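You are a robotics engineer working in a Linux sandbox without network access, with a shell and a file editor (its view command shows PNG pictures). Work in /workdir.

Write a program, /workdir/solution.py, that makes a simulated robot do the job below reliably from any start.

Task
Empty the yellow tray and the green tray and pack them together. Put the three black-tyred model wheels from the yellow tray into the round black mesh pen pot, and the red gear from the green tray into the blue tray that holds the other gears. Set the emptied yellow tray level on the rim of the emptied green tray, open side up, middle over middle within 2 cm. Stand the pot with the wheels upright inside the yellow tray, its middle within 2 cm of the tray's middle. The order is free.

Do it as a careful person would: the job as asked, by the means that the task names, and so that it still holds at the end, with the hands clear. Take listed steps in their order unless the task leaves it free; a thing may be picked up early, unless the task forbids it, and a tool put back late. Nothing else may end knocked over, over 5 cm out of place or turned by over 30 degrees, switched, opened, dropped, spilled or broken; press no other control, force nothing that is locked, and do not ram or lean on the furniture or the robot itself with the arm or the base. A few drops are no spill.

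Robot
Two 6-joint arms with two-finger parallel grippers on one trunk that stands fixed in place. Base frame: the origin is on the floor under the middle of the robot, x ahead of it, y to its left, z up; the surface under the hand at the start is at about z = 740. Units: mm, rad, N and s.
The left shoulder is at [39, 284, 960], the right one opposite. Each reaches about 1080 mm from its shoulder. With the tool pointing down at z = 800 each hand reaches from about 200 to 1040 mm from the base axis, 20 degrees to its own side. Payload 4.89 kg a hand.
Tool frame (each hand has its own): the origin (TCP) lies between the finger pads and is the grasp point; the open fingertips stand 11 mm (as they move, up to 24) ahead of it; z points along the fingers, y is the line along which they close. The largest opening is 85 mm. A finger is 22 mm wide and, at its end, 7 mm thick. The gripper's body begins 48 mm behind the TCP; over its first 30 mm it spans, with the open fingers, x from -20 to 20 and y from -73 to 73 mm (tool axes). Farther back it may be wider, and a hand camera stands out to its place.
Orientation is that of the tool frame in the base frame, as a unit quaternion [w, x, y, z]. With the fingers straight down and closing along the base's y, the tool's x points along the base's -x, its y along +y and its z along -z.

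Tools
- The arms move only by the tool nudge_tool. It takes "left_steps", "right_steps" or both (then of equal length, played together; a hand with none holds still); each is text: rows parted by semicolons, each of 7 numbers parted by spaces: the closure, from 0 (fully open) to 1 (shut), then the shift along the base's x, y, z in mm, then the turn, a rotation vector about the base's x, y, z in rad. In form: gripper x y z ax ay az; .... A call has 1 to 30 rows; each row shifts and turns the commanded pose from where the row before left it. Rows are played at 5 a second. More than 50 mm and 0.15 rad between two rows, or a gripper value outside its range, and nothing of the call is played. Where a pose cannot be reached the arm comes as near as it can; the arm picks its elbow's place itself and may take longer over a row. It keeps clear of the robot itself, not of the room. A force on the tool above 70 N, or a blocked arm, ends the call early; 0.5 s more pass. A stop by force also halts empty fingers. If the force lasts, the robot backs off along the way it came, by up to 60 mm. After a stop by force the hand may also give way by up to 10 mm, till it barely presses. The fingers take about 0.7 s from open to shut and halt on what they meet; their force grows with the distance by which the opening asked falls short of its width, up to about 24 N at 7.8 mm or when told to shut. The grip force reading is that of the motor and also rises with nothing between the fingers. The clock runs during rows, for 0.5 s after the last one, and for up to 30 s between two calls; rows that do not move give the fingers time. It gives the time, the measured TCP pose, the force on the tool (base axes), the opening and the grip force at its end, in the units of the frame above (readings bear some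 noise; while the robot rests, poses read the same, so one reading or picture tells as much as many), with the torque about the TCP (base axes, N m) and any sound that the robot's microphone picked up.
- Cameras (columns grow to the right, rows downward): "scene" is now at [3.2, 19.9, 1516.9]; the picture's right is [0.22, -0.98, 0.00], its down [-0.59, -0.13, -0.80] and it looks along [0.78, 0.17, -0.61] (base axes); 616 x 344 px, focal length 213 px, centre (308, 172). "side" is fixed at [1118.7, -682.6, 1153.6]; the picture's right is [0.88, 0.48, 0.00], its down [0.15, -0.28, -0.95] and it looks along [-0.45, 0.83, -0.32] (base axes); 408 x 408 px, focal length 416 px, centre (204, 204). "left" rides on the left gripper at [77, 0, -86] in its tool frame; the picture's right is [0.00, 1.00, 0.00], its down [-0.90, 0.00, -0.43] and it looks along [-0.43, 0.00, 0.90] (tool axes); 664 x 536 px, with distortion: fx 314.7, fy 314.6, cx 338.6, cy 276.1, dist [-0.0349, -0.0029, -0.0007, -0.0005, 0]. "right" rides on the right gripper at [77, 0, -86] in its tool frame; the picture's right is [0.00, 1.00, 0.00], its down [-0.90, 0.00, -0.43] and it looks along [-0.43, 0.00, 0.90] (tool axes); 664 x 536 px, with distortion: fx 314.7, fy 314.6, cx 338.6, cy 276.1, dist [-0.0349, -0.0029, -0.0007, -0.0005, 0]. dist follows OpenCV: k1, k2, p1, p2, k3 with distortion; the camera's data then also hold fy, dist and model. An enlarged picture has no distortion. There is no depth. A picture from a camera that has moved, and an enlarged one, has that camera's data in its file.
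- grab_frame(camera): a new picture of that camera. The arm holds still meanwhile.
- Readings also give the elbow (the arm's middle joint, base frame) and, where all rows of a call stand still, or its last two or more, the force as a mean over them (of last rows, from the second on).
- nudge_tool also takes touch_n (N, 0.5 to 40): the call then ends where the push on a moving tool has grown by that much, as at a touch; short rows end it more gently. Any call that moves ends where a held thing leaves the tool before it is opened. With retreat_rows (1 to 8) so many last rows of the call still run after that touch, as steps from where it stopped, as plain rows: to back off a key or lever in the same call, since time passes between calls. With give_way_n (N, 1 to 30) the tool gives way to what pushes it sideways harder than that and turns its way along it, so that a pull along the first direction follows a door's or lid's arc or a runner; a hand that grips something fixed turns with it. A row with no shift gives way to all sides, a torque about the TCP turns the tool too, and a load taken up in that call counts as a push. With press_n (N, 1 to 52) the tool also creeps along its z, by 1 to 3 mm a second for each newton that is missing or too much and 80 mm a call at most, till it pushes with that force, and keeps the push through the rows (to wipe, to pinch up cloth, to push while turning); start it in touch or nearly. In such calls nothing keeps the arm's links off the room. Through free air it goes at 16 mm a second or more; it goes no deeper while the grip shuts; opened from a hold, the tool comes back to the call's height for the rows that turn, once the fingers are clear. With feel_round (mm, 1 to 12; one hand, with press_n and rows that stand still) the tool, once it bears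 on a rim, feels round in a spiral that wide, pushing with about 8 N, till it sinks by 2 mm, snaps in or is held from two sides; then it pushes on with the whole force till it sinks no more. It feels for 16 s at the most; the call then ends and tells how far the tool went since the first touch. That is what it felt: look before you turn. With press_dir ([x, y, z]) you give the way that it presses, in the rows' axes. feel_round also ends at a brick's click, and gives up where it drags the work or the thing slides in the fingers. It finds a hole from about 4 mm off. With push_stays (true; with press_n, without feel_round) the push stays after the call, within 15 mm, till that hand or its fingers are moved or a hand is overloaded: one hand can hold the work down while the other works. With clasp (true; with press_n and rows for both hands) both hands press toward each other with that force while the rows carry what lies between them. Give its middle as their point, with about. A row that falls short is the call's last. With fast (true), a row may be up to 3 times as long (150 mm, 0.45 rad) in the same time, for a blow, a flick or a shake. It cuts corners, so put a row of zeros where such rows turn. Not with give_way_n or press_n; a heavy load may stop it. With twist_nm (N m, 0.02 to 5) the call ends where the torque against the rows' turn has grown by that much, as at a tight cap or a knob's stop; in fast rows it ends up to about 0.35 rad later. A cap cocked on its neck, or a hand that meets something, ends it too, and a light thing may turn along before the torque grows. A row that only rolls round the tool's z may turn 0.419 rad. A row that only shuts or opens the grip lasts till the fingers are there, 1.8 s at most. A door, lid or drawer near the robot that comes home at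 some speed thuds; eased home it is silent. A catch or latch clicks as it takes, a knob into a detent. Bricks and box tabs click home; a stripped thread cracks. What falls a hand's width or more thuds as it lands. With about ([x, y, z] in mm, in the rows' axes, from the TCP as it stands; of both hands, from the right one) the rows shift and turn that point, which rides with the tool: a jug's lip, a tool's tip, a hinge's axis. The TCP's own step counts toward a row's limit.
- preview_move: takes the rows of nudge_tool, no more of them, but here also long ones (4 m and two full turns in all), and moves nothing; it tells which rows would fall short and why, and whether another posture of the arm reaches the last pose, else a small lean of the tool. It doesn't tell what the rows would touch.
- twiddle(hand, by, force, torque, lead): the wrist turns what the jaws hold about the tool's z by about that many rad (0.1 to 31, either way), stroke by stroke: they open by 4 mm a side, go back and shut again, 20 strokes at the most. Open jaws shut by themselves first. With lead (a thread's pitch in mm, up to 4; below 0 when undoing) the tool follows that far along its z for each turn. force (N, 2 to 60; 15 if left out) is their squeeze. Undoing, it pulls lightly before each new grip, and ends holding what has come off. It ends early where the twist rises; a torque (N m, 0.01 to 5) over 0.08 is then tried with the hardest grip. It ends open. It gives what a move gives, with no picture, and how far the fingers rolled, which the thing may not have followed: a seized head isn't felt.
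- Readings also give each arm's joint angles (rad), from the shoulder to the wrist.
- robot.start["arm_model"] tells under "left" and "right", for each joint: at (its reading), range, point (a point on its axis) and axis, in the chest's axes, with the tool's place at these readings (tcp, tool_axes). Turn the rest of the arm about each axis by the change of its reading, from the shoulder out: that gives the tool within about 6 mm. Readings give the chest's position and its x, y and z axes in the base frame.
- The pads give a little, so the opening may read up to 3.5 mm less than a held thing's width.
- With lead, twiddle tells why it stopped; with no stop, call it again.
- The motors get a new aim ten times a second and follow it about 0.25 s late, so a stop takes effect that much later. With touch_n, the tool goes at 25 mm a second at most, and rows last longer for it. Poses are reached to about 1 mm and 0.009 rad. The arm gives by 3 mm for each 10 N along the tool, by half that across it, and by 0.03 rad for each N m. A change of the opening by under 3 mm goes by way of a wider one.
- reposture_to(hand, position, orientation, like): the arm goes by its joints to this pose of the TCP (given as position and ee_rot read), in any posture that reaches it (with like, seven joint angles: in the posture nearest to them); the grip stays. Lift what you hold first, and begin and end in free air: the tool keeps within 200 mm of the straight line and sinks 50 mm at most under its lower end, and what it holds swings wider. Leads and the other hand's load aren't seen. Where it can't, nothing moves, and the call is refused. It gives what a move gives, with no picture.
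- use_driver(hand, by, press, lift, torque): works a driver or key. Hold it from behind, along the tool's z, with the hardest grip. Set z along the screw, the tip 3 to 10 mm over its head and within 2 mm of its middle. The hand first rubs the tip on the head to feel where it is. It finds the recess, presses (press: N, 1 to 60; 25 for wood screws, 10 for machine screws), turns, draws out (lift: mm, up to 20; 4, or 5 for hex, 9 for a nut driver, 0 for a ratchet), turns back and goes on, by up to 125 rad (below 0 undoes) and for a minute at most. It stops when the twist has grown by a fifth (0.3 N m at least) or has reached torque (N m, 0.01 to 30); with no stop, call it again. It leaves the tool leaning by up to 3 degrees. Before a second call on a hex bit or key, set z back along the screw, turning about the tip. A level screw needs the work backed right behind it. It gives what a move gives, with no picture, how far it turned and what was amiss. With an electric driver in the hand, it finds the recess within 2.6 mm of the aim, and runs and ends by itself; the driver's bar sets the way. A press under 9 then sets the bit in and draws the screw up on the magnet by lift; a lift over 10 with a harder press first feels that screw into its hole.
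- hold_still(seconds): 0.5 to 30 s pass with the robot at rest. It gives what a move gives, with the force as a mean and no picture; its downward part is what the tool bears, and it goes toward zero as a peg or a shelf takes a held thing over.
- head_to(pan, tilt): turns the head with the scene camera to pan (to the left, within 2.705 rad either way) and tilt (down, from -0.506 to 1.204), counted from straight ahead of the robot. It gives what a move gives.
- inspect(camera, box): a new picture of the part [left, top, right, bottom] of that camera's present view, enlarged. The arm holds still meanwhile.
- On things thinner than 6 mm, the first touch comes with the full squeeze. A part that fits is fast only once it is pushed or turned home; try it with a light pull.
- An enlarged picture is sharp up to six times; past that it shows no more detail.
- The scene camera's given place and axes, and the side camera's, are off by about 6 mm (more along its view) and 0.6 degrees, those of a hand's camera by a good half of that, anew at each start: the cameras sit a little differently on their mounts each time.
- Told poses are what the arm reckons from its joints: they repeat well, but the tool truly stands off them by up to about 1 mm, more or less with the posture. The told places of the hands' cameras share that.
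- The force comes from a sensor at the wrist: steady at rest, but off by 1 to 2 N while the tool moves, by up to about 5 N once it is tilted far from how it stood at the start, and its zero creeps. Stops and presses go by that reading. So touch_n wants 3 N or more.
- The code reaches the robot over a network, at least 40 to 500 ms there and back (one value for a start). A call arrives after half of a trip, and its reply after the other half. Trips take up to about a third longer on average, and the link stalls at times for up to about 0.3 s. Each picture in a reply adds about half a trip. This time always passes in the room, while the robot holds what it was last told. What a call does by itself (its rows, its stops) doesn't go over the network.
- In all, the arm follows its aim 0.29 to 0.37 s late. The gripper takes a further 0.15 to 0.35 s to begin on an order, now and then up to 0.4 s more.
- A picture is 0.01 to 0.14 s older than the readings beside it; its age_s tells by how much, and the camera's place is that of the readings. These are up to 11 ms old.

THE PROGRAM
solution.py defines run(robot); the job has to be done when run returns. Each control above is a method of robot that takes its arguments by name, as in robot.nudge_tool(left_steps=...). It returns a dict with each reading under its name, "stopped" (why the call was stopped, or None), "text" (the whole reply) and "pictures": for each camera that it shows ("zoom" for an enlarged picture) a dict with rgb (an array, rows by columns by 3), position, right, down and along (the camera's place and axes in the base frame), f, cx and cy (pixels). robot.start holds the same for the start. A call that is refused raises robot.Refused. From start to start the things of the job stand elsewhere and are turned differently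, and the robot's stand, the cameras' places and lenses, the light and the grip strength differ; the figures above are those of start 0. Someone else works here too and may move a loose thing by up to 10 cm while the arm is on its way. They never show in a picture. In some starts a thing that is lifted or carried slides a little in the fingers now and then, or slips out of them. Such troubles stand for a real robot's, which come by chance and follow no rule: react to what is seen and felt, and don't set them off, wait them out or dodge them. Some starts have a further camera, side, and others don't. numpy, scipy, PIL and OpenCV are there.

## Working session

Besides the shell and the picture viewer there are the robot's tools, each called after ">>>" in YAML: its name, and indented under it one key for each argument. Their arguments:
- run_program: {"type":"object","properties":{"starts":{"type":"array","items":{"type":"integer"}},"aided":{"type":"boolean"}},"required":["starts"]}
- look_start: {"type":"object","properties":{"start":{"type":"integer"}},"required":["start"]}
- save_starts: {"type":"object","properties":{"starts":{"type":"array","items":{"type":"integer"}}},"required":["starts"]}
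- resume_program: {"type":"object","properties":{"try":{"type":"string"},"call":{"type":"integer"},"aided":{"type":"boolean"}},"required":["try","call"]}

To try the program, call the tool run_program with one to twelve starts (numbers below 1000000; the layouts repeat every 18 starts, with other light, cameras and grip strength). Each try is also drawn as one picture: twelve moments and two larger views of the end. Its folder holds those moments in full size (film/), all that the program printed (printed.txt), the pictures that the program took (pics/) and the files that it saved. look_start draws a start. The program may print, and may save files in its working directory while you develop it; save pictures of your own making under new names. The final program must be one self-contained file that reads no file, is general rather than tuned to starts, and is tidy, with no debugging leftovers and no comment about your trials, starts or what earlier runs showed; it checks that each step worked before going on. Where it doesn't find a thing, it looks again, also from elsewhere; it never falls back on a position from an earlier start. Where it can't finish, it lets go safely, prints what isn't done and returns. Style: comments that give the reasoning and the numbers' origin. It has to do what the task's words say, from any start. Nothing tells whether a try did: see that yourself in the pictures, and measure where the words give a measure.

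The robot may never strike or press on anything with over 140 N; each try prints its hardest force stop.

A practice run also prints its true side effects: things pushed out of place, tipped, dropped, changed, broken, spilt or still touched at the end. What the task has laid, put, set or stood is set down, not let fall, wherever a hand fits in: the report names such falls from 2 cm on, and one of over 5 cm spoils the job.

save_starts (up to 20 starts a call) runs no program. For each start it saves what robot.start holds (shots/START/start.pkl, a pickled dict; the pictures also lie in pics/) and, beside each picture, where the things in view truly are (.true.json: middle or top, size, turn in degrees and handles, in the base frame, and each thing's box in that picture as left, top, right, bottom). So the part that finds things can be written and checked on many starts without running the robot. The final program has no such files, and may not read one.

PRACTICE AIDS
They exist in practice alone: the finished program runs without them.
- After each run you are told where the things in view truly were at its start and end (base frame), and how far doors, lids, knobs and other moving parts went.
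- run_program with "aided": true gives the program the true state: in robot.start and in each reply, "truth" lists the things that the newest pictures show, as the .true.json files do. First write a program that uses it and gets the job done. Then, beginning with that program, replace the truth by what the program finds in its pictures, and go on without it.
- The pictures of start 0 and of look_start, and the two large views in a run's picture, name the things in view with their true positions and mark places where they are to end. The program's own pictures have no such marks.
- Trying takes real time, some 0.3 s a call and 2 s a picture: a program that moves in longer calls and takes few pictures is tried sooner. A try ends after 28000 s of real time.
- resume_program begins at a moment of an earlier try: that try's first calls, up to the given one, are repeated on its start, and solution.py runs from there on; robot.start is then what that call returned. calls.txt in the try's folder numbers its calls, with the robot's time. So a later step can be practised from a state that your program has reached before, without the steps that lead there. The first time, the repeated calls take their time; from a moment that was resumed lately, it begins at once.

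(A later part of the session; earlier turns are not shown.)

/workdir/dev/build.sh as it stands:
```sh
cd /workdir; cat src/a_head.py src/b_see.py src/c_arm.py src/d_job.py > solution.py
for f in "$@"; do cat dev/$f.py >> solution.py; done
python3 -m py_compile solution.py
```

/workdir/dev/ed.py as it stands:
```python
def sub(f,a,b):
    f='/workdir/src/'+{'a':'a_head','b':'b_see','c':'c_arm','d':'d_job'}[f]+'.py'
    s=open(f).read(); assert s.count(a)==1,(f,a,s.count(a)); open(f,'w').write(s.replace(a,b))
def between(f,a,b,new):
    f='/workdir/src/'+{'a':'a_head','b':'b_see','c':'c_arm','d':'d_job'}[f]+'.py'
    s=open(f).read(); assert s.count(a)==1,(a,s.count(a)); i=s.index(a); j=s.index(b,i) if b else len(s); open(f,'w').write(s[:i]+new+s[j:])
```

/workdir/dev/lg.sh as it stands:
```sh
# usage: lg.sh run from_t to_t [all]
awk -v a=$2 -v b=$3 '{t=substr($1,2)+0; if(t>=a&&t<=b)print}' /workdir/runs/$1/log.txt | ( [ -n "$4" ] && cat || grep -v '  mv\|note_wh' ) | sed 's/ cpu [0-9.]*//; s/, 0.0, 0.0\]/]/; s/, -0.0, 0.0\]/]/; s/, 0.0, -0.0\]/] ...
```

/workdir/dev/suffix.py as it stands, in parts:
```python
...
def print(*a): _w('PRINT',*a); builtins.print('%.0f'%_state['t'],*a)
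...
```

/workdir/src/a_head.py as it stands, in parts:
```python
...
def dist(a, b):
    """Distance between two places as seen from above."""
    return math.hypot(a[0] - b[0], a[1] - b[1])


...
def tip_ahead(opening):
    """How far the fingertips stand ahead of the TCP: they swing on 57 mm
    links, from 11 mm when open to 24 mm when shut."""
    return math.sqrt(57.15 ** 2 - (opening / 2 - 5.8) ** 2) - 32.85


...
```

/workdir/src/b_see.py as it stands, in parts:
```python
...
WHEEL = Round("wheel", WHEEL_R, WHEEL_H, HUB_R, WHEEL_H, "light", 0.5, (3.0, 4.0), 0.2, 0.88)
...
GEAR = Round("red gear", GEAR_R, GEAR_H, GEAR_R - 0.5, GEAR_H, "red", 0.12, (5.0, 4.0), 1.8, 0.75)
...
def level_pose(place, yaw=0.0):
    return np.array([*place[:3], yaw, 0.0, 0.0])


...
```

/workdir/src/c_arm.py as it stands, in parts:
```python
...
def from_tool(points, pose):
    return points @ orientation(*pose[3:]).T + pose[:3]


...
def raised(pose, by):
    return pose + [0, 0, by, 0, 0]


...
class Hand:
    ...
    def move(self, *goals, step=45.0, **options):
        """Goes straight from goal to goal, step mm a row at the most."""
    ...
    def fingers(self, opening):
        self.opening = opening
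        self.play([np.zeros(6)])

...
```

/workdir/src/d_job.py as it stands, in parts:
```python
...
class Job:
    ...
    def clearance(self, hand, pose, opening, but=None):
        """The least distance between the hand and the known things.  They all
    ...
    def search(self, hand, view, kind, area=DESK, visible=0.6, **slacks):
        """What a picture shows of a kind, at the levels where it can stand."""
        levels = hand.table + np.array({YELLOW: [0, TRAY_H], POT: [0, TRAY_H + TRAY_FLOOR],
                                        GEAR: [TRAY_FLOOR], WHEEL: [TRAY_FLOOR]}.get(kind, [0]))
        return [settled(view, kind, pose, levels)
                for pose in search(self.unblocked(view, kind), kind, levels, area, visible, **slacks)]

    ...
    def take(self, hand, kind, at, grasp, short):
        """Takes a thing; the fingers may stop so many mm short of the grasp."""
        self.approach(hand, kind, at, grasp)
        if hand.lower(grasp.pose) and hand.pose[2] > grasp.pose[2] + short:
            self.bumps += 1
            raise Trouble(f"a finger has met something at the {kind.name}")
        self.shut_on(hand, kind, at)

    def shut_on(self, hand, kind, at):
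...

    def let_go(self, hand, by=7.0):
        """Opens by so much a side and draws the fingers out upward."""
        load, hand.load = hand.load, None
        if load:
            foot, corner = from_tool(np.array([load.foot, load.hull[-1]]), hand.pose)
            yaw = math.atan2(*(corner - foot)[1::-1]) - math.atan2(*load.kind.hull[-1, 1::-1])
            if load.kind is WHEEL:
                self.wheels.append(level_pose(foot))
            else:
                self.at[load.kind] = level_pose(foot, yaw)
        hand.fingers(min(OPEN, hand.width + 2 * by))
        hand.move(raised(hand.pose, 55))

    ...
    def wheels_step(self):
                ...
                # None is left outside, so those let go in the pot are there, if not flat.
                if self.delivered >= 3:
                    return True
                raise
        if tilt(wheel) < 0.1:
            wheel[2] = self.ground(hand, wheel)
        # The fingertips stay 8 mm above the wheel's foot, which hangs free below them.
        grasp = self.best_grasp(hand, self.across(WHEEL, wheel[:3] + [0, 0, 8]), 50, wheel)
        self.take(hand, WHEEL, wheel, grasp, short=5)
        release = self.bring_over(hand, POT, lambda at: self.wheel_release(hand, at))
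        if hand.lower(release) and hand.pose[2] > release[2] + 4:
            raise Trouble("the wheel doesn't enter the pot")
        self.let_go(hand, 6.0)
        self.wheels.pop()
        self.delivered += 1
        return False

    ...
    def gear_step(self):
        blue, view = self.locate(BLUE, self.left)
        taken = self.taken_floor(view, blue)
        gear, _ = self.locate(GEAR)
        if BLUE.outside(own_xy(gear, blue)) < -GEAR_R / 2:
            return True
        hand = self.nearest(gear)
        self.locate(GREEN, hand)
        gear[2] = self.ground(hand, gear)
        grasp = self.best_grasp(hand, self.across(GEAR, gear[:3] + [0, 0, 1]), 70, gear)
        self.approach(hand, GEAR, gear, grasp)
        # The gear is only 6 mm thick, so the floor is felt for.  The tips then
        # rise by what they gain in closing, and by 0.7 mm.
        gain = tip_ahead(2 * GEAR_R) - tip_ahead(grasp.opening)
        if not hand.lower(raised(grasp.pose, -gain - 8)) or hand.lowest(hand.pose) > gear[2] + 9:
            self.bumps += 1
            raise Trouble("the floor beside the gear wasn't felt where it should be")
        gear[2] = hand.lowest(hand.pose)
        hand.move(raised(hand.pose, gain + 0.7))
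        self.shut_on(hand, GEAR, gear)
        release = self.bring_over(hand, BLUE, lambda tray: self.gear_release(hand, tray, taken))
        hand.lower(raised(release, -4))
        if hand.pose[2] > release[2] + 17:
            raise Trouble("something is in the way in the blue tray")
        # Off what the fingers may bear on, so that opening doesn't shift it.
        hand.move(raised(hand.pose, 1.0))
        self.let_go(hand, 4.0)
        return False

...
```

>>> run_program:
  starts: [9,10,11,12,13,14]
  aided: true

```text
start 9: the program ran to its end; ended at 304 s after 144 calls; force stops 0; side effects: none; picture: runs/014_start9/film.png
truly, at the start (base frame, mm): model wheel middle [766.0, 100.0, 755.0], turned -52.0 degrees; pen pot middle [667.0, -167.0, 789.0], turned -106.0 degrees; model wheel middle [714.0, 40.0, 755.0], turned -58.0 degrees; model wheel middle [766.0, -20.0, 755.0], turned -62.0 degrees; thirty-six-tooth gear middle [740.0, 300.0, 747.0], turned -90.0 degrees; gears tray top [976.0, 156.0, 743.0], turned -113.0 degrees; wheels tray middle [740.0, 40.0, 760.0], turned -90.0 degrees; spare gears tray middle [740.0, 300.0, 760.0], turned -90.0 degrees; wheels tray top [740.0, 40.0, 743.0], turned -90.0 degrees
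truly, at the end (base frame, mm): model wheel middle [736.0, 299.0, 821.0], turned -54.0 degrees; pen pot middle [740.0, 301.0, 833.0], turned -108.0 degrees; model wheel middle [746.0, 299.0, 799.0], turned -60.0 degrees; model wheel middle [738.0, 302.0, 843.0], turned -61.0 degrees; thirty-six-tooth gear middle [974.0, 106.0, 747.0], turned 40.0 degrees; gears tray top [976.0, 156.0, 743.0], turned -112.0 degrees; wheels tray middle [741.0, 301.0, 800.0], turned -105.0 degrees; spare gears tray middle [740.0, 300.0, 760.0], turned -90.0 degrees; wheels tray top [741.0, 301.0, 783.0], turned -105.0 degrees
truly, parts that move: generator crank turns from 0 (shut) to 360 (open) degrees: -0 at the start, -0 to -0 on the way, -0 at the end; top drawer slides from 0 (shut) to 380 (open) mm: 0 at the start, 0 to 0 on the way, 0 at the end; charger lid turns from 0 (shut) to 110 (open) degrees: -0 at the start, -0 to -0 on the way, -0 at the end; eject button slides from 0 (shut) to 2 (open) mm: -0 at the start, -0 to -0 on the way, -0 at the end
304 Done.

start 10: the program ran to its end; ended at 320 s after 145 calls; force stops 0; side effects: none; picture: runs/014_start10/film.png
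truly, at the start (base frame, mm): model wheel middle [766.0, 100.0, 755.0], turned -52.0 degrees; pen pot middle [710.0, -213.0, 789.0], turned -157.0 degrees; model wheel middle [714.0, 40.0, 755.0], turned -58.0 degrees; model wheel middle [766.0, -20.0, 755.0], turned -62.0 degrees; thirty-six-tooth gear middle [740.0, 300.0, 747.0], turned -90.0 degrees; gears tray top [966.0, 86.0, 743.0], turned 9.0 degrees; wheels tray middle [740.0, 40.0, 760.0], turned -90.0 degrees; spare gears tray middle [740.0, 300.0, 760.0], turned -90.0 degrees; wheels tray top [740.0, 40.0, 743.0], turned -90.0 degrees
truly, at the end (base frame, mm): model wheel middle [735.0, 298.0, 843.0], turned -50.0 degrees; pen pot middle [738.0, 300.0, 833.0], turned -156.0 degrees; model wheel middle [740.0, 299.0, 799.0], turned -60.0 degrees; model wheel middle [735.0, 303.0, 821.0], turned -64.0 degrees; thirty-six-tooth gear middle [1006.0, 107.0, 750.0], turned 97.0 degrees; gears tray top [966.0, 86.0, 743.0], turned 9.0 degrees; wheels tray middle [740.0, 300.0, 800.0], turned -105.0 degrees; spare gears tray middle [740.0, 300.0, 760.0], turned -90.0 degrees; wheels tray top [740.0, 300.0, 783.0], turned -105.0 degrees
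truly, parts that move: generator crank turns from 0 (shut) to 360 (open) degrees: -0 at the start, -0 to -0 on the way, -0 at the end; top drawer slides from 0 (shut) to 380 (open) mm: 0 at the start, 0 to 0 on the way, 0 at the end; kitchen scale tare button slides from 0 (shut) to 2 (open) mm: -0 at the start, -0 to -0 on the way, -0 at the end; charger lid turns from 0 (shut) to 110 (open) degrees: -0 at the start, -0 to -0 on the way, -0 at the end; eject button slides from 0 (shut) to 2 (open) mm: -0 at the start, -0 to -0 on the way, -0 at the end
320 Done.

start 11: the program ran to its end; ended at 327 s after 155 calls; force stops 0; side effects: none; picture: runs/014_start11/film.png
truly, at the start (base frame, mm): model wheel middle [766.0, 50.0, 755.0], turned -52.0 degrees; pen pot middle [884.0, -80.0, 789.0], turned 2.0 degrees; model wheel middle [714.0, -10.0, 755.0], turned -58.0 degrees; model wheel middle [766.0, -70.0, 755.0], turned -62.0 degrees; thirty-six-tooth gear middle [740.0, 250.0, 747.0], turned -90.0 degrees; gears tray top [928.0, 136.0, 743.0], turned 8.0 degrees; wheels tray middle [740.0, -10.0, 760.0], turned -90.0 degrees; spare gears tray middle [740.0, 250.0, 760.0], turned -90.0 degrees; wheels tray top [740.0, -10.0, 743.0], turned -90.0 degrees
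truly, at the end (base frame, mm): model wheel middle [733.0, 243.0, 843.0], turned -52.0 degrees; pen pot middle [738.0, 249.0, 833.0], turned 2.0 degrees; model wheel middle [740.0, 248.0, 799.0], turned -61.0 degrees; model wheel middle [744.0, 251.0, 821.0], turned -60.0 degrees; thirty-six-tooth gear middle [975.0, 160.0, 747.0], turned 103.0 degrees; gears tray top [928.0, 136.0, 743.0], turned 8.0 degrees; wheels tray middle [740.0, 249.0, 800.0], turned -105.0 degrees; spare gears tray middle [740.0, 250.0, 760.0], turned -90.0 degrees; wheels tray top [740.0, 249.0, 783.0], turned -105.0 degrees
truly, parts that move: charger lid turns from 0 (shut) to 110 (open) degrees: -0 at the start, -0 to -0 on the way, -0 at the end
327 Done.

start 12: the program ran to its end; ended at 385 s after 157 calls; force stops 0; side effects: none; picture: runs/014_start12/film.png
truly, at the start (base frame, mm): model wheel middle [766.0, 100.0, 755.0], turned -52.0 degrees; pen pot middle [691.0, -308.0, 789.0], turned -124.0 degrees; model wheel middle [714.0, 40.0, 755.0], turned -58.0 degrees; model wheel middle [766.0, -20.0, 755.0], turned -62.0 degrees; thirty-six-tooth gear middle [740.0, 300.0, 747.0], turned -90.0 degrees; gears tray top [932.0, 115.0, 743.0], turned 22.0 degrees; wheels tray middle [740.0, 40.0, 760.0], turned -90.0 degrees; spare gears tray middle [740.0, 300.0, 760.0], turned -90.0 degrees; wheels tray top [740.0, 40.0, 743.0], turned -90.0 degrees; twenty-tooth gear middle [866.0, 120.0, 747.0], turned 1.0 degrees
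truly, at the end (base frame, mm): model wheel middle [737.0, 298.0, 843.0], turned -57.0 degrees; pen pot middle [736.0, 299.0, 833.0], turned -131.0 degrees; model wheel middle [736.0, 297.0, 799.0], turned -67.0 degrees; model wheel middle [740.0, 295.0, 821.0], turned -68.0 degrees; thirty-six-tooth gear middle [969.0, 147.0, 747.0], turned 47.0 degrees; gears tray top [932.0, 115.0, 743.0], turned 22.0 degrees; wheels tray middle [739.0, 300.0, 800.0], turned -105.0 degrees; spare gears tray middle [740.0, 300.0, 760.0], turned -90.0 degrees; wheels tray top [739.0, 300.0, 783.0], turned -105.0 degrees
truly, parts that move: generator crank turns from 0 (shut) to 360 (open) degrees: -0 at the start, -0 to -0 on the way, -0 at the end; generator pinion turns from 0 (shut) to 360 (open) degrees: 0 at the start, 0 to 0 on the way, 0 at the end; top drawer slides from 0 (shut) to 380 (open) mm: 0 at the start, 0 to 0 on the way, 0 at the end; kitchen scale tare button slides from 0 (shut) to 2 (open) mm: -0 at the start, -0 to -0 on the way, -0 at the end; charger lid turns from 0 (shut) to 110 (open) degrees: -0 at the start, -0 to -0 on the way, -0 at the end; middle drawer slides from 0 (shut) to 380 (open) mm: 0 at the start, 0 to 0 on the way, 0 at the end; eject button slides from 0 (shut) to 2 (open) mm: -0 at the start, -0 to -0 on the way, -0 at the end
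385 Done.

start 13: the program ran to its end; ended at 380 s after 173 calls; force stops 0; side effects: none; picture: runs/014_start13/film.png
truly, at the start (base frame, mm): model wheel middle [766.0, 100.0, 755.0], turned -52.0 degrees; pen pot middle [770.0, -331.0, 789.0], turned 130.0 degrees; model wheel middle [714.0, 40.0, 755.0], turned -58.0 degrees; model wheel middle [766.0, -20.0, 755.0], turned -62.0 degrees; thirty-six-tooth gear middle [740.0, 300.0, 747.0], turned -90.0 degrees; gears tray top [947.0, 102.0, 743.0], turned -40.0 degrees; wheels tray middle [740.0, 40.0, 760.0], turned -90.0 degrees; spare gears tray middle [740.0, 300.0, 760.0], turned -90.0 degrees; wheels tray top [740.0, 40.0, 743.0], turned -90.0 degrees
truly, at the end (base frame, mm): model wheel middle [744.0, 300.0, 821.0], turned -49.0 degrees; pen pot middle [744.0, 301.0, 833.0], turned 133.0 degrees; model wheel middle [745.0, 298.0, 799.0], turned -62.0 degrees; model wheel middle [744.0, 302.0, 843.0], turned 146.0 degrees; thirty-six-tooth gear middle [999.0, 82.0, 747.0], turned -101.0 degrees; gears tray top [947.0, 102.0, 743.0], turned -40.0 degrees; wheels tray middle [744.0, 300.0, 800.0], turned -105.0 degrees; spare gears tray middle [740.0, 300.0, 760.0], turned -90.0 degrees; wheels tray top [744.0, 300.0, 783.0], turned -105.0 degrees
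truly, parts that move: generator crank turns from 0 (shut) to 360 (open) degrees: -0 at the start, -0 to -0 on the way, -0 at the end; kitchen scale tare button slides from 0 (shut) to 2 (open) mm: -0 at the start, -0 to -0 on the way, -0 at the end; top drawer slides from 0 (shut) to 380 (open) mm: 0 at the start, 0 to 0 on the way, 0 at the end; generator pinion turns from 0 (shut) to 360 (open) degrees: 0 at the start, 0 to 0 on the way, 0 at the end; charger lid turns from 0 (shut) to 110 (open) degrees: -0 at the start, -0 to -0 on the way, -0 at the end; middle drawer slides from 0 (shut) to 380 (open) mm: 0 at the start, 0 to 0 on the way, 0 at the end; eject button slides from 0 (shut) to 2 (open) mm: -0 at the start, -0 to -0 on the way, -0 at the end
148 Looking again: the wheel has slipped out of the fingers.
380 Done.

start 14: the program ran to its end; ended at 330 s after 157 calls; force stops 0; side effects: none; picture: runs/014_start14/film.png
truly, at the start (base frame, mm): model wheel middle [716.0, 100.0, 755.0], turned -52.0 degrees; pen pot middle [651.0, -333.0, 789.0], turned 113.0 degrees; model wheel middle [664.0, 40.0, 755.0], turned -58.0 degrees; model wheel middle [716.0, -20.0, 755.0], turned -62.0 degrees; thirty-six-tooth gear middle [690.0, 300.0, 747.0], turned -90.0 degrees; gears tray top [938.0, 48.0, 743.0], turned 79.0 degrees; wheels tray middle [690.0, 40.0, 760.0], turned -90.0 degrees; spare gears tray middle [690.0, 300.0, 760.0], turned -90.0 degrees; wheels tray top [690.0, 40.0, 743.0], turned -90.0 degrees
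truly, at the end (base frame, mm): model wheel middle [689.0, 295.0, 821.0], turned -49.0 degrees; pen pot middle [691.0, 301.0, 833.0], turned 114.0 degrees; model wheel middle [694.0, 302.0, 799.0], turned -59.0 degrees; model wheel middle [690.0, 304.0, 843.0], turned -61.0 degrees; thirty-six-tooth gear middle [931.0, 95.0, 750.0], turned -105.0 degrees; gears tray top [938.0, 48.0, 743.0], turned 79.0 degrees; wheels tray middle [691.0, 301.0, 800.0], turned -75.0 degrees; spare gears tray middle [690.0, 301.0, 760.0], turned -90.0 degrees; wheels tray top [691.0, 301.0, 783.0], turned -75.0 degrees
truly, parts that move: generator crank turns from 0 (shut) to 360 (open) degrees: -0 at the start, -0 to -0 on the way, -0 at the end; generator pinion turns from 0 (shut) to 360 (open) degrees: 0 at the start, 0 to 0 on the way, 0 at the end; top drawer slides from 0 (shut) to 380 (open) mm: 0 at the start, 0 to 0 on the way, 0 at the end; kitchen scale tare button slides from 0 (shut) to 2 (open) mm: -0 at the start, -0 to -0 on the way, -0 at the end; charger lid turns from 0 (shut) to 110 (open) degrees: -0 at the start, -0 to -0 on the way, -0 at the end; middle drawer slides from 0 (shut) to 380 (open) mm: 0 at the start, 0 to 0 on the way, 0 at the end
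330 Done.
```

```bash
cd /workdir && cat > dev/odd.py <<'EOF'
import sys,re,glob,math
for f in sorted(glob.glob(f'/workdir/runs/{sys.argv[1]}*/log.txt'),key=lambda s:(s.split('_')[0],int(re.search(r'start(\d+)',s)[1]))):
    out=[]; lastw={}; L=open(f).read().split('\n')
    for l in L:
        h=l.split('] ')[0]+']'
        if 'PRINT' in l and 'Done.' not in l: out.append(l)
        m=re.search(r'still\? ([a-z ]+) (\[.*\]) (\S+) (\S+) clar (\S+)',l)
        if m:
            d=eval(m[2])
            if math.hypot(*d[:2])>3 or float(m[3])<(0.6 if m[1]=='pot' else 0.9) or float(m[5])<0.78 or float(m[4])<0.25: out.append(l)
        m=re.search(r"close_look (\(.*\))",l)
        if m:
            r=eval(m[1])
            if r[2] is None or abs(r[2][4])+abs(r[2][5])>0.005: out.append(l)
        m=re.search(r"best_grasp (.*) cpu",l)
        if m and (m[1]=='None' or eval(m[1])[2]<0): out.append(l)
        if 'sound' in l or 'heard' in l: out.append(h+' '+l[l.index(' w '):])
        if 'centred_on_green (False' in l: out.append(l)
        m=re.search(r"mv (\w+) \d+ +\w* ?\[.*?\] F (\[.*?\])",l)
        if m and max(map(abs,eval(m[2])))>14: out.append(l)
    print('==',f.split('/')[-2],L[-2][:40])
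    for l in out: print('  ',re.sub(r' cpu [0-9.]*','',l)[:170])
EOF
python3 dev/odd.py 013; python3 dev/odd.py 014; W=220 sh dev/lg.sh 014_start13 128 190 all | grep -v note_wh
```

```text
== 013_start1 [360 #176] PRINT Done.
   [138 #64]  w 67.2  heard: thud
   [229 #106]   still? green tray [5.47, 0.95, -0.01, 0.18, 0.0, 0.0] 0.75 0.3 clar 0.87
   [320 #153] close_look ('left', 'pot', [759.37, 330.18, 787.12, 0.0, -0.03, -0.21])
== 013_start2 [400 #155] PRINT Done.
   [172 #64]  w 67.3  heard: thud
== 013_start5 [350 #155] PRINT Done.
   [151 #64]  w 67.6  heard: thud
== 013_start6 [321 #155] PRINT Done.
   [138 #64]  w 67.7  heard: thud
   [247 #118] best_grasp None
== 013_start7 [346 #155] PRINT Done.
   [143 #64]  w 67.5  heard: thud
== 013_start8 [368 #160] PRINT Done.
   [208 #89]   still? pot [-0.02, 0.83, 0.28, 0.0, 0.0, -0.0] 0.58 0.46 clar 1.0
== 014_start9 [304 #144] PRINT Done.
== 014_start10 [320 #145] PRINT Done.
   [92 #42]  w 67.2  heard: thud
== 014_start11 [327 #155] PRINT Done.
   [84 #40]  w 68.2  heard: thud
== 014_start12 [385 #157] PRINT Done.
== 014_start13 [380 #173] PRINT Done.
   [148 #65]  w 17.6 stopped in row 13 (right hand): the held thing left the tool; the commanded pose is now the measured one heard: thud
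   [148 #65] PRINT Looking again: the wheel has slipped out of the fingers.
== 014_start14 [330 #157] PRINT Done.
   [88 #42]  w 67.3  heard: thud
[131 #59]   mv right 12  [725.6, 94.8, 967.9] F [-0.2, 0.8, 0.3] w 85.1 
[131 #60] close_look ('right', 'yellow tray', [740.0, 40.59, 738.28, 1.57])
[131 #60] best_grasp ([755.88, -8.15, 770.09, -0.84, -0.0], 68.0, 1.26)
[138 #61]   mv right 24  [755.0, -8.5, 817.9] F [-0.1, 0.4, 0.1] w 68.3 
[138 #62]   still? wheel [0.23, -0.47, -0.82, -0.0] 1.0 1.0 clar 1.0
[143 #63]   mv right 17 touch [756.2, -8.2, 770.1] F [-0.3, 0.6, 0.2] w 68.3 
[145 #64]   mv right 1  [756.2, -8.2, 770.4] F [-0.7, 0.5, 0.2] w 54.9 
[145 #64]   TRUE [('model ', (767.0, -20.0, 755.0), 0, 0), ('wheels', (741.0, 40.0, 760.0), -90.0, 0)]
[148 #65]   mv right 18  [759.5, -182.2, 895.3] F [-0.2, 0.4, -0.3] w 17.6 stopped in row 13 (right hand): the held thing left the tool; the commanded pose is now the measured one heard: thud
[148 #65]   TRUE [('model ', (869.0, -315.0, 751.0), 0, 180)]
[148 #65] PRINT Looking again: the wheel has slipped out of the fingers.
[150 #66]   mv right 1  [759.1, -180.5, 894.7] F [-0.3, 0.3, 0.5] w 31.9 
[152 #67]   mv right 3  [758.8, -180.6, 949.4] F [0.0, 0.1, 0.0] w 31.9 
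[155 #68]   mv right 8  [806.3, -372.2, 950.6] F [-0.6, 0.2, 0.5] w 85.1 
[155 #69] close_look ('right', 'pot', [770.42, -330.31, 738.28, 0.0])
[155 #69] wheels_in 2
[159 #70]   mv right 12  [780.8, 2.7, 967.8] F [-0.6, -0.1, 0.5] w 85.1 
[159 #71] close_look ('right', 'yellow tray', [740.33, 41.36, 738.28, 1.57])
[162 #72]   mv right 9  [804.5, -236.8, 1003.0] F [-0.3, 0.4, 0.2] w 85.1 
[165 #74]   mv right 8  [905.2, -353.3, 879.8] F [-0.5, 0.4, 0.4] w 85.1 
[165 #75] close_look ('right', 'wheel', [869.36, -314.38, 742.28, -0.0])
[165 #75] best_grasp ([869.36, -314.38, 766.09, -0.05, -0.0], 68.0, 6.0)
[168 #76]   mv right 10  [870.2, -314.0, 876.8] F [-0.2, 0.0, 0.2] w 68.3 
[168 #77]   still? wheel [0.04, 0.16, -0.63, 0.0] 1.0 1.0 clar 1.0
[176 #78]   mv right 30 touch [870.2, -313.9, 787.0] F [-0.3, 0.6, 0.3] w 68.3 
[178 #79]   mv right 8 touch [870.0, -313.9, 766.0] F [-0.6, 0.2, 0.1] w 68.3 
[180 #80]   mv right 1  [870.0, -314.0, 766.4] F [-0.8, 0.2, 0.2] w 56.0 
[183 #81]   mv right 11  [771.3, -330.5, 894.4] F [-0.1, 0.1, 0.0] w 56.0 
[183 #81]   TRUE [('model ', (770.0, -331.0, 879.0), 0, 180)]
[183 #82]   still? pot [-2.08, 0.33, 0.63, 0.0] 1.0 0.57 clar 1.0
[187 #83]   mv right 13 touch [771.3, -330.3, 859.3] F [-0.2, 0.2, -0.1] w 56.0 
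[187 #83]   TRUE [('model ', (770.0, -331.0, 844.0), 0, 180)]
[188 #84]   mv right 1  [771.3, -330.3, 859.4] F [0.1, 0.4, 0.2] w 68.3 
[188 #84]   TRUE [('model ', (770.0, -330.0, 799.0), 0, 180)]
[190 #85]   mv right 3  [771.4, -330.2, 914.8] F [-0.2, 0.4, -0.1] w 68.3 
```

```bash
cd /workdir && cat > /tmp/e.py <<'EOF'
exec(open('dev/ed.py').read())
sub('d','''    def let_go(self, hand''','''    def regrip(self, hand, opening):
        """A disc held by the pads' edges could spring out like a pip.  So it is
        only drawn out of its corner, to where the pads stand, and then gripped
        anew across its middle."""
        pose, load = hand.pose, hand.load
        foot = from_tool(load.foot, pose)
        tips = from_tool(np.array([0, 0, tip_ahead(hand.width)]), pose)
        drawn = pose + np.pad((tips - foot)[:2], (0, 3))
        if dist(tips, foot) > 9 and self.clearance(hand, drawn, opening) > 0:
            hand.move(raised(pose, 3), raised(drawn, 3), raised(drawn, 0.5), step=8.0)
            hand.load = None
            hand.fingers(opening)
            hand.move(pose, step=8.0)
            self.shut_on(hand, load.kind, level_pose([*tips[:2], foot[2]]))

    def let_go(self, hand''')
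sub('d','''        self.take(hand, WHEEL, wheel, grasp, short=5)
''','''        self.take(hand, WHEEL, wheel, grasp, short=5)
        self.regrip(hand, grasp.opening)
''')
sub('d','''        self.shut_on(hand, GEAR, gear)
''','''        self.shut_on(hand, GEAR, gear)
        self.regrip(hand, grasp.opening)
''')
EOF
python3 /tmp/e.py; sh dev/build.sh suffix
```

```text
(no output)
```

>>> run_program:
  starts: [13,15,16,17,0,3]
  aided: true

```text
start 13: the program ran to its end; ended at 357 s after 161 calls; force stops 0; side effects: none; picture: runs/015_start13/film.png
truly, at the start (base frame, mm): model wheel middle [766.0, 100.0, 755.0], turned -52.0 degrees; pen pot middle [770.0, -331.0, 789.0], turned 130.0 degrees; model wheel middle [714.0, 40.0, 755.0], turned -58.0 degrees; model wheel middle [766.0, -20.0, 755.0], turned -62.0 degrees; thirty-six-tooth gear middle [740.0, 300.0, 747.0], turned -90.0 degrees; gears tray top [947.0, 102.0, 743.0], turned -40.0 degrees; wheels tray middle [740.0, 40.0, 760.0], turned -90.0 degrees; spare gears tray middle [740.0, 300.0, 760.0], turned -90.0 degrees; wheels tray top [740.0, 40.0, 743.0], turned -90.0 degrees
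truly, at the end (base frame, mm): model wheel middle [742.0, 300.0, 821.0], turned -48.0 degrees; pen pot middle [742.0, 300.0, 833.0], turned 134.0 degrees; model wheel middle [741.0, 299.0, 799.0], turned -57.0 degrees; model wheel middle [743.0, 299.0, 843.0], turned -54.0 degrees; thirty-six-tooth gear middle [1000.0, 78.0, 747.0], turned -102.0 degrees; gears tray top [947.0, 102.0, 743.0], turned -40.0 degrees; wheels tray middle [742.0, 300.0, 800.0], turned -75.0 degrees; spare gears tray middle [740.0, 300.0, 760.0], turned -90.0 degrees; wheels tray top [742.0, 300.0, 783.0], turned -75.0 degrees
truly, parts that move: generator crank turns from 0 (shut) to 360 (open) degrees: -0 at the start, -0 to -0 on the way, -0 at the end; kitchen scale tare button slides from 0 (shut) to 2 (open) mm: -0 at the start, -0 to -0 on the way, -0 at the end; top drawer slides from 0 (shut) to 380 (open) mm: 0 at the start, 0 to 0 on the way, 0 at the end; generator pinion turns from 0 (shut) to 360 (open) degrees: 0 at the start, 0 to 0 on the way, 0 at the end; charger lid turns from 0 (shut) to 110 (open) degrees: -0 at the start, -0 to -0 on the way, -0 at the end; main mouse second button slides from 0 (shut) to 1 (open) mm: -0 at the start, -0 to -0 on the way, -0 at the end
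357 Done.

start 15: the program ran to its end; ended at 358 s after 163 calls; force stops 0; side effects: none; picture: runs/015_start15/film.png
truly, at the start (base frame, mm): model wheel middle [816.0, 50.0, 755.0], turned -52.0 degrees; pen pot middle [865.0, -437.0, 789.0], turned 13.0 degrees; model wheel middle [764.0, -10.0, 755.0], turned -58.0 degrees; model wheel middle [816.0, -70.0, 755.0], turned -62.0 degrees; thirty-six-tooth gear middle [790.0, 250.0, 747.0], turned -90.0 degrees; gears tray top [990.0, -6.0, 743.0], turned 102.0 degrees; wheels tray middle [790.0, -10.0, 760.0], turned -90.0 degrees; spare gears tray middle [790.0, 250.0, 760.0], turned -90.0 degrees; wheels tray top [790.0, -10.0, 743.0], turned -90.0 degrees
truly, at the end (base frame, mm): model wheel middle [789.0, 248.0, 843.0], turned -54.0 degrees; pen pot middle [789.0, 250.0, 833.0], turned 10.0 degrees; model wheel middle [786.0, 243.0, 799.0], turned -63.0 degrees; model wheel middle [784.0, 243.0, 821.0], turned -58.0 degrees; thirty-six-tooth gear middle [971.0, 34.0, 750.0], turned -79.0 degrees; gears tray top [990.0, -6.0, 743.0], turned 102.0 degrees; wheels tray middle [790.0, 250.0, 800.0], turned -105.0 degrees; spare gears tray middle [791.0, 250.0, 760.0], turned -90.0 degrees; wheels tray top [790.0, 250.0, 783.0], turned -105.0 degrees
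truly, parts that move: generator crank turns from 0 (shut) to 360 (open) degrees: -0 at the start, -0 to -0 on the way, -0 at the end; generator pinion turns from 0 (shut) to 360 (open) degrees: 0 at the start, 0 to 0 on the way, 0 at the end; kitchen scale tare button slides from 0 (shut) to 2 (open) mm: -0 at the start, -0 to -0 on the way, -0 at the end; top drawer slides from 0 (shut) to 380 (open) mm: 0 at the start, 0 to 0 on the way, 0 at the end; charger lid turns from 0 (shut) to 110 (open) degrees: -0 at the start, -0 to -0 on the way, -0 at the end; eject button slides from 0 (shut) to 2 (open) mm: -0 at the start, -0 to -0 on the way, -0 at the end
358 Done.

start 16: the program ran to its end; ended at 354 s after 156 calls; force stops 0; side effects: none; picture: runs/015_start16/film.png
truly, at the start (base frame, mm): model wheel middle [716.0, 50.0, 755.0], turned -52.0 degrees; pen pot middle [702.0, -405.0, 789.0], turned 129.0 degrees; model wheel middle [664.0, -10.0, 755.0], turned -58.0 degrees; model wheel middle [716.0, -70.0, 755.0], turned -62.0 degrees; thirty-six-tooth gear middle [690.0, 250.0, 747.0], turned -90.0 degrees; gears tray top [882.0, 65.0, 743.0], turned 172.0 degrees; wheels tray middle [690.0, -10.0, 760.0], turned -90.0 degrees; spare gears tray middle [690.0, 250.0, 760.0], turned -90.0 degrees; wheels tray top [690.0, -10.0, 743.0], turned -90.0 degrees; thirty-six-tooth gear middle [828.0, 103.0, 747.0], turned -176.0 degrees
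truly, at the end (base frame, mm): model wheel middle [688.0, 250.0, 843.0], turned -52.0 degrees; pen pot middle [688.0, 249.0, 833.0], turned 127.0 degrees; model wheel middle [688.0, 249.0, 799.0], turned -63.0 degrees; model wheel middle [684.0, 252.0, 821.0], turned -63.0 degrees; thirty-six-tooth gear middle [827.0, 56.0, 747.0], turned -101.0 degrees; gears tray top [882.0, 65.0, 743.0], turned 172.0 degrees; wheels tray middle [691.0, 249.0, 800.0], turned -105.0 degrees; spare gears tray middle [690.0, 250.0, 760.0], turned -90.0 degrees; wheels tray top [691.0, 249.0, 783.0], turned -105.0 degrees; main mouse middle [716.0, 624.0, 761.0], turned -48.0 degrees; programming lead plug middle [832.0, 669.0, 968.0], turned -90.0 degrees; hard mouse pad middle [687.0, 643.0, 741.0], turned -87.0 degrees
truly, parts that move: generator crank turns from 0 (shut) to 360 (open) degrees: -0 at the start, -0 to -0 on the way, -0 at the end; generator pinion turns from 0 (shut) to 360 (open) degrees: 0 at the start, 0 to 0 on the way, 0 at the end; top drawer slides from 0 (shut) to 380 (open) mm: 0 at the start, 0 to 0 on the way, 0 at the end; kitchen scale tare button slides from 0 (shut) to 2 (open) mm: -0 at the start, -0 to -0 on the way, -0 at the end; middle drawer slides from 0 (shut) to 380 (open) mm: 0 at the start, 0 to 0 on the way, 0 at the end; charger lid turns from 0 (shut) to 110 (open) degrees: -0 at the start, -0 to -0 on the way, -0 at the end
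354 Done.

start 17: the program ran to its end; ended at 497 s after 240 calls; force stops 0; side effects: pen pot tipped; wheel on the floor; pen pot was dropped, not set down; picture: runs/015_start17/film.png
truly, at the start (base frame, mm): model wheel middle [716.0, 100.0, 755.0], turned -52.0 degrees; pen pot middle [689.0, -329.0, 789.0], turned 63.0 degrees; model wheel middle [664.0, 40.0, 755.0], turned -58.0 degrees; model wheel middle [716.0, -20.0, 755.0], turned -62.0 degrees; thirty-six-tooth gear middle [690.0, 300.0, 747.0], turned -90.0 degrees; gears tray top [925.0, 29.0, 743.0], turned 39.0 degrees; wheels tray middle [690.0, 40.0, 760.0], turned -90.0 degrees; spare gears tray middle [690.0, 300.0, 760.0], turned -90.0 degrees; wheels tray top [690.0, 40.0, 743.0], turned -90.0 degrees; nine-hole beam middle [860.0, -210.0, 745.0], turned -28.0 degrees; generator crank middle [963.0, -450.0, 823.0], turned to -0.0 degrees (shut 0.0, open 360.0); fifteen-hole beam middle [878.0, 384.0, 749.0], turned -88.0 degrees; memory stick middle [834.0, 484.0, 744.0], turned -70.0 degrees; eleven-hole beam middle [906.0, 390.0, 749.0], turned -91.0 degrees; beams tray middle [920.0, 390.0, 760.0], turned -90.0 degrees
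truly, at the end (base frame, mm): model wheel middle [320.0, 8.0, 11.0], turned -142.0 degrees; pen pot middle [304.0, -80.0, 39.0], turned 144.0 degrees; model wheel middle [314.0, -66.0, 32.0], turned 158.0 degrees; model wheel middle [334.0, -30.0, 28.0], turned -167.0 degrees; thirty-six-tooth gear middle [951.0, 70.0, 747.0], turned -129.0 degrees; gears tray top [925.0, 29.0, 743.0], turned 39.0 degrees; wheels tray middle [692.0, 300.0, 800.0], turned -75.0 degrees; spare gears tray middle [690.0, 300.0, 760.0], turned -90.0 degrees; wheels tray top [692.0, 300.0, 783.0], turned -75.0 degrees
truly, parts that move: generator crank turns from 0 (shut) to 360 (open) degrees: -0 at the start, -0 to -0 on the way, -0 at the end; generator pinion turns from 0 (shut) to 360 (open) degrees: 0 at the start, 0 to 0 on the way, 0 at the end; top drawer slides from 0 (shut) to 380 (open) mm: 0 at the start, 0 to 0 on the way, 0 at the end; kitchen scale tare button slides from 0 (shut) to 2 (open) mm: -0 at the start, -0 to -0 on the way, -0 at the end; charger lid turns from 0 (shut) to 110 (open) degrees: -0 at the start, -0 to -0 on the way, -0 at the end
303 Looking again: the pot has slipped out of the fingers.
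322 Looking again: the pot has slipped out of the fingers.
354 Looking again: the pot can't be found.
388 Looking again: the pot can't be found.
423 Looking again: the pot can't be found.
457 Looking again: the pot can't be found.
491 Looking again: the pot can't be found.
497 Not done: the pot is not upright and centred in the yellow tray.

start 0: the program ran to its end; ended at 352 s after 170 calls; force stops 0; side effects: none; picture: runs/015_start0/film.png
truly, at the start (base frame, mm): model wheel middle [766.0, 50.0, 755.0], turned -52.0 degrees; pen pot middle [802.0, -217.0, 789.0], turned -161.0 degrees; model wheel middle [714.0, -10.0, 755.0], turned -58.0 degrees; model wheel middle [766.0, -70.0, 755.0], turned -62.0 degrees; thirty-six-tooth gear middle [740.0, 250.0, 747.0], turned -90.0 degrees; gears tray top [968.0, 105.0, 743.0], turned -45.0 degrees; wheels tray middle [740.0, -10.0, 760.0], turned -90.0 degrees; spare gears tray middle [740.0, 250.0, 760.0], turned -90.0 degrees; wheels tray top [740.0, -10.0, 743.0], turned -90.0 degrees; nine-hole beam middle [910.0, -260.0, 745.0], turned -28.0 degrees
truly, at the end (base frame, mm): model wheel middle [743.0, 245.0, 843.0], turned -35.0 degrees; pen pot middle [744.0, 250.0, 833.0], turned -150.0 degrees; model wheel middle [739.0, 253.0, 799.0], turned -52.0 degrees; model wheel middle [745.0, 247.0, 821.0], turned -47.0 degrees; thirty-six-tooth gear middle [1020.0, 78.0, 747.0], turned -97.0 degrees; gears tray top [968.0, 105.0, 743.0], turned -45.0 degrees; wheels tray middle [742.0, 250.0, 800.0], turned -75.0 degrees; spare gears tray middle [740.0, 250.0, 760.0], turned -90.0 degrees; wheels tray top [742.0, 250.0, 783.0], turned -75.0 degrees
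truly, parts that move: generator crank turns from 0 (shut) to 360 (open) degrees: -0 at the start, -0 to -0 on the way, -0 at the end; kitchen scale tare button slides from 0 (shut) to 2 (open) mm: -0 at the start, -0 to -0 on the way, -0 at the end; charger lid turns from 0 (shut) to 110 (open) degrees: -0 at the start, -0 to -0 on the way, -0 at the end; main mouse second button slides from 0 (shut) to 1 (open) mm: -0 at the start, -0 to -0 on the way, -0 at the end; generator pinion turns from 0 (shut) to 360 (open) degrees: 0 at the start, 0 to 0 on the way, 0 at the end; top drawer slides from 0 (shut) to 380 (open) mm: 0 at the start, 0 to 0 on the way, 0 at the end
300 Looking again: the pot has slipped out of the fingers.
352 Done.

start 3: the program ran to its end; ended at 377 s after 158 calls; force stops 0; side effects: none; picture: runs/015_start3/film.png
truly, at the start (base frame, mm): model wheel middle [766.0, 50.0, 755.0], turned -52.0 degrees; pen pot middle [792.0, -303.0, 789.0], turned 39.0 degrees; model wheel middle [714.0, -10.0, 755.0], turned -58.0 degrees; model wheel middle [766.0, -70.0, 755.0], turned -62.0 degrees; thirty-six-tooth gear middle [740.0, 250.0, 747.0], turned -90.0 degrees; gears tray top [948.0, -32.0, 743.0], turned 144.0 degrees; wheels tray middle [740.0, -10.0, 760.0], turned -90.0 degrees; spare gears tray middle [740.0, 250.0, 760.0], turned -90.0 degrees; wheels tray top [740.0, -10.0, 743.0], turned -90.0 degrees; nine-hole beam middle [910.0, -260.0, 745.0], turned -28.0 degrees
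truly, at the end (base frame, mm): model wheel middle [745.0, 253.0, 821.0], turned -52.0 degrees; pen pot middle [741.0, 248.0, 833.0], turned 38.0 degrees; model wheel middle [741.0, 249.0, 799.0], turned -63.0 degrees; model wheel middle [745.0, 255.0, 843.0], turned -59.0 degrees; thirty-six-tooth gear middle [886.0, -7.0, 747.0], turned 55.0 degrees; gears tray top [948.0, -32.0, 743.0], turned 144.0 degrees; wheels tray middle [742.0, 249.0, 800.0], turned -75.0 degrees; spare gears tray middle [741.0, 250.0, 760.0], turned -90.0 degrees; wheels tray top [742.0, 249.0, 783.0], turned -75.0 degrees
truly, parts that move: generator crank turns from 0 (shut) to 360 (open) degrees: -0 at the start, -0 to -0 on the way, -0 at the end; generator pinion turns from 0 (shut) to 360 (open) degrees: 0 at the start, 0 to 0 on the way, 0 at the end; top drawer slides from 0 (shut) to 380 (open) mm: 0 at the start, 0 to 0 on the way, 0 at the end; charger lid turns from 0 (shut) to 110 (open) degrees: -0 at the start, -0 to -0 on the way, -0 at the end
376 Done.
```

```bash
cd /workdir && python3 dev/odd.py 015 | grep -v "w 6[78].*thud\|can't be found"; W=230 sh dev/lg.sh 015_start17 270 328 all | grep -v note_wh | sed "s/('model ', ([0-9., -]*), 0, [0-9]*),\? \?/w /g"; echo; W=230 sh dev/lg.sh 015_start0 285 312 all | grep -v note_wh | sed "s/('model ', ([0-9., -]*), 0, [0-9]*),\? \?/w /g"
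```

```text
== 015_start0 [352 #170] PRINT Done.
   [300 #141] PRINT Looking again: the pot has slipped out of the fingers.
== 015_start3 [376 #158] PRINT Done.
== 015_start13 [357 #161] PRINT Done.
== 015_start15 [358 #163] PRINT Done.
   [278 #126] best_grasp None
== 015_start16 [354 #156] PRINT Done.
== 015_start17 [497 #240] PRINT Not done: the pot is no
   [303 #144] PRINT Looking again: the pot has slipped out of the fingers.
   [322 #157]  w 0.0 stopped in row 9 (left hand): the held thing left the tool; the commanded pose is now the measured one heard: thud
   [322 #157] PRINT Looking again: the pot has slipped out of the fingers.
   [327 #161] close_look ('left', 'pot', None)
   [362 #177] close_look ('left', 'pot', None)
   [397 #193] close_look ('left', 'pot', None)
   [431 #209] close_look ('left', 'pot', None)
   [465 #225] close_look ('left', 'pot', None)
   [497 #240] PRINT Not done: the pot is not upright and centred in the yellow tray.
[271 #130]   mv right 18  [656.6, 59.3, 909.8] F [0.5, 0.6, -2.5] w 5.5 
[271 #130]   TRUE [w w w ('pen po', (688.0, 40.0, 859.0), 0, 0)]
[277 #131]   mv right 27 touch [656.5, 58.9, 839.6] F [0.3, -0.9, -1.6] w 5.5 stopped in row 26 (right hand): TOUCH; the commanded pose now lies on the row's line, as far along as the tool
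[277 #131]   TRUE [w w w ('pen po', (688.0, 40.0, 789.0), 0, 0)]
[278 #132]   mv right 4 touch [656.8, 58.8, 839.6] F [0.0, -0.7, -2.7] w 5.5 stopped in row 2 (right hand): TOUCH; the commanded pose now lies on the row's line, as far along as the tool 
[278 #132]   TRUE [w ]
[279 #133]   mv right 1  [656.8, 58.9, 839.7] F [0.1, -0.7, -0.7] w 20.0 
[281 #134]   mv right 3  [656.8, 59.0, 894.5] F [-0.6, 0.2, -0.6] w 20.0 
[285 #135]   mv right 17  [449.3, -480.2, 1079.0] F [-0.1, -0.2, -1.0] w 20.0 
[289 #136]   mv left 16  [744.4, 41.8, 951.9] F [0.0, -0.3, -1.4] w 85.1 
[289 #137] close_look ('left', 'pot', [688.3, 39.75, 739.41, -0.0])
[289 #137] best_grasp ([649.87, 37.5, 839.55, -1.51, -0.0], 24, 5.73)
[291 #138]   mv left 4  [744.5, 42.5, 951.8] F [-0.4, -0.6, -1.3] w 85.1 
[291 #139] close_look ('left', 'pot', [688.3, 39.53, 739.41, -0.0])
[291 #139] best_grasp ([649.86, 37.28, 839.55, -1.51, -0.0], 24, 5.73)
[295 #140]   mv left 16  [648.7, 36.7, 878.8] F [0.3, 0.1, -0.6] w 24.4 
[295 #141]   still? pot [0.11, 0.28, -0.26, -0.0] 0.92 0.74 clar 1.0
[299 #142]   mv left 15 touch [650.2, 36.5, 839.9] F [-0.5, -0.5, -0.3] w 24.4 
[301 #143]   mv left 1  [650.2, 36.5, 839.1] F [-0.5, -0.1, -0.3] w 5.9 
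[301 #143]   TRUE [w w w ('pen po', (687.0, 38.0, 789.0), 0, 0)]
[303 #144]   mv left 15  [658.7, 84.8, 949.8] F [0.2, 0.8, -0.4] w 0.0 stopped in row 8 (left hand): the held thing left the tool; the commanded pose is now the measured one
[303 #144]   TRUE [w w w ('pen po', (637.0, 36.0, 789.0), 0, 0)]
[303 #144] PRINT Looking again: the pot has slipped out of the fingers.
[304 #145]   mv left 1  [658.6, 82.9, 949.9] F [0.1, -0.1, -0.4] w 14.1 
[306 #146]   mv left 3  [658.3, 82.7, 1005.2] F [0.4, -0.1, -0.8] w 14.1 
[308 #147]   mv left 5  [701.1, 32.7, 1061.5] F [-1.1, -0.4, 0.0] w 85.1 
[310 #149]   mv left 7  [636.3, -20.1, 951.5] F [-0.8, 0.1, 0.4] w 85.1 
[310 #150] close_look ('left', 'pot', [636.95, 35.02, 739.41, 0.0])
[310 #150] best_grasp ([598.52, 32.77, 839.55, -1.51, -0.0], 24, 5.73)
[312 #151]   mv left 4  [635.2, -20.8, 951.7] F [-1.0, -0.2, 0.0] w 85.1 
[312 #152] close_look ('left', 'pot', [636.81, 35.13, 739.41, -0.0])
[312 #152] best_grasp ([598.38, 32.89, 839.55, -1.51, -0.0], 24, 5.73)
[315 #153]   mv left 6  [598.9, 33.5, 878.5] F [0.3, -0.1, -0.9] w 24.4 
[315 #154]   still? pot [-0.03, 0.1, -0.31, -0.0] 0.92 0.74 clar 1.0
[318 #155]   mv left 14 touch [598.9, 33.2, 839.2] F [-0.3, 0.0, -0.6] w 24.4 
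[320 #156]   mv left 1  [598.9, 33.2, 839.3] F [-0.3, 0.0, -0.4] w 5.5 
[320 #156]   TRUE [w w ('pen po', (636.0, 35.0, 789.0), 0, 0)]
[322 #157]   mv left 16  [627.0, 114.5, 950.6] F [-0.5, -0.8, -0.9] w 0.0 stopped in row 9 (left hand): the held thing left the tool; the commanded pose is now the measured one heard: thud
[322 #157]   TRUE [w w w ('pen po', (287.0, -47.0, 55.0), 0, 113)]
[322 #157] PRINT Looking again: the pot has slipped out of the fingers.
[323 #158]   mv left 1  [627.5, 115.4, 949.3] F [-0.3, -0.1, -0.7] w 14.1 
[323 #158]   TRUE [w w w ('pen po', (303.0, -78.0, 39.0), 0, 91)]
[325 #159]   mv left 3  [627.3, 115.3, 1004.7] F [-0.5, -0.4, -1.0] w 14.1 
[325 #159]   TRUE [w w ('pen po', (304.0, -80.0, 39.0), 0, 90)]
[327 #160]   mv left 6  [670.4, 60.2, 1062.3] F [-1.5, -0.2, -0.2] w 84.7 
[327 #161] close_look ('left', 'pot', None)

[287 #135]   mv left 17  [792.0, 14.9, 951.3] F [1.1, -0.4, 0.5] w 85.0 
[287 #136] close_look ('left', 'pot', [741.57, -8.32, 739.49, 0.0])
[287 #136] best_grasp ([703.13, -10.56, 839.62, -1.51, -0.0], 24, 5.73)
[292 #137]   mv left 18  [703.3, -10.6, 878.2] F [0.1, 0.1, 0.3] w 23.8 
[292 #138]   still? pot [-0.61, 0.29, 0.53, -0.0] 0.94 0.71 clar 1.0
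[296 #139]   mv left 14 touch [703.3, -10.5, 839.2] F [0.2, -0.2, 0.9] w 23.8 
[297 #140]   mv left 1  [703.3, -10.4, 839.3] F [0.3, 0.5, 0.8] w 4.0 
[297 #140]   TRUE [w w ('pen po', (740.0, -9.0, 789.0), 0, 0)]
[300 #141]   mv left 15  [721.7, 107.7, 949.9] F [-0.3, -0.6, 1.0] w 0.0 stopped in row 10 (left hand): the held thing left the tool; the commanded pose is now the measured one
[300 #141]   TRUE [w w w ('pen po', (649.0, -22.0, 789.0), 0, 0)]
[300 #141] PRINT Looking again: the pot has slipped out of the fingers.
[301 #142]   mv left 1  [721.4, 105.4, 948.9] F [0.2, 0.6, 0.4] w 14.0 
[302 #143]   mv left 3  [721.4, 105.3, 1003.6] F [0.1, 0.1, 0.2] w 14.0 
[304 #144]   mv left 5  [767.6, 54.6, 1062.5] F [0.0, 1.7, 0.0] w 85.3 
[307 #146]   mv left 8  [658.2, -74.8, 951.2] F [-0.1, 1.3, 0.7] w 85.3 
[307 #147] close_look ('left', 'pot', [650.5, -22.48, 739.49, 0.0])
[307 #147] best_grasp ([627.84, 8.65, 839.62, 0.63, -0.0], 24, 5.73)
[309 #148]   mv left 4  [656.4, -78.0, 951.5] F [0.2, 1.1, 0.3] w 85.3 
[309 #149] close_look ('left', 'pot', [650.39, -22.48, 739.49, 0.0])
[309 #149] best_grasp ([627.74, 8.65, 839.62, 0.63, -0.0], 24, 5.73)
```

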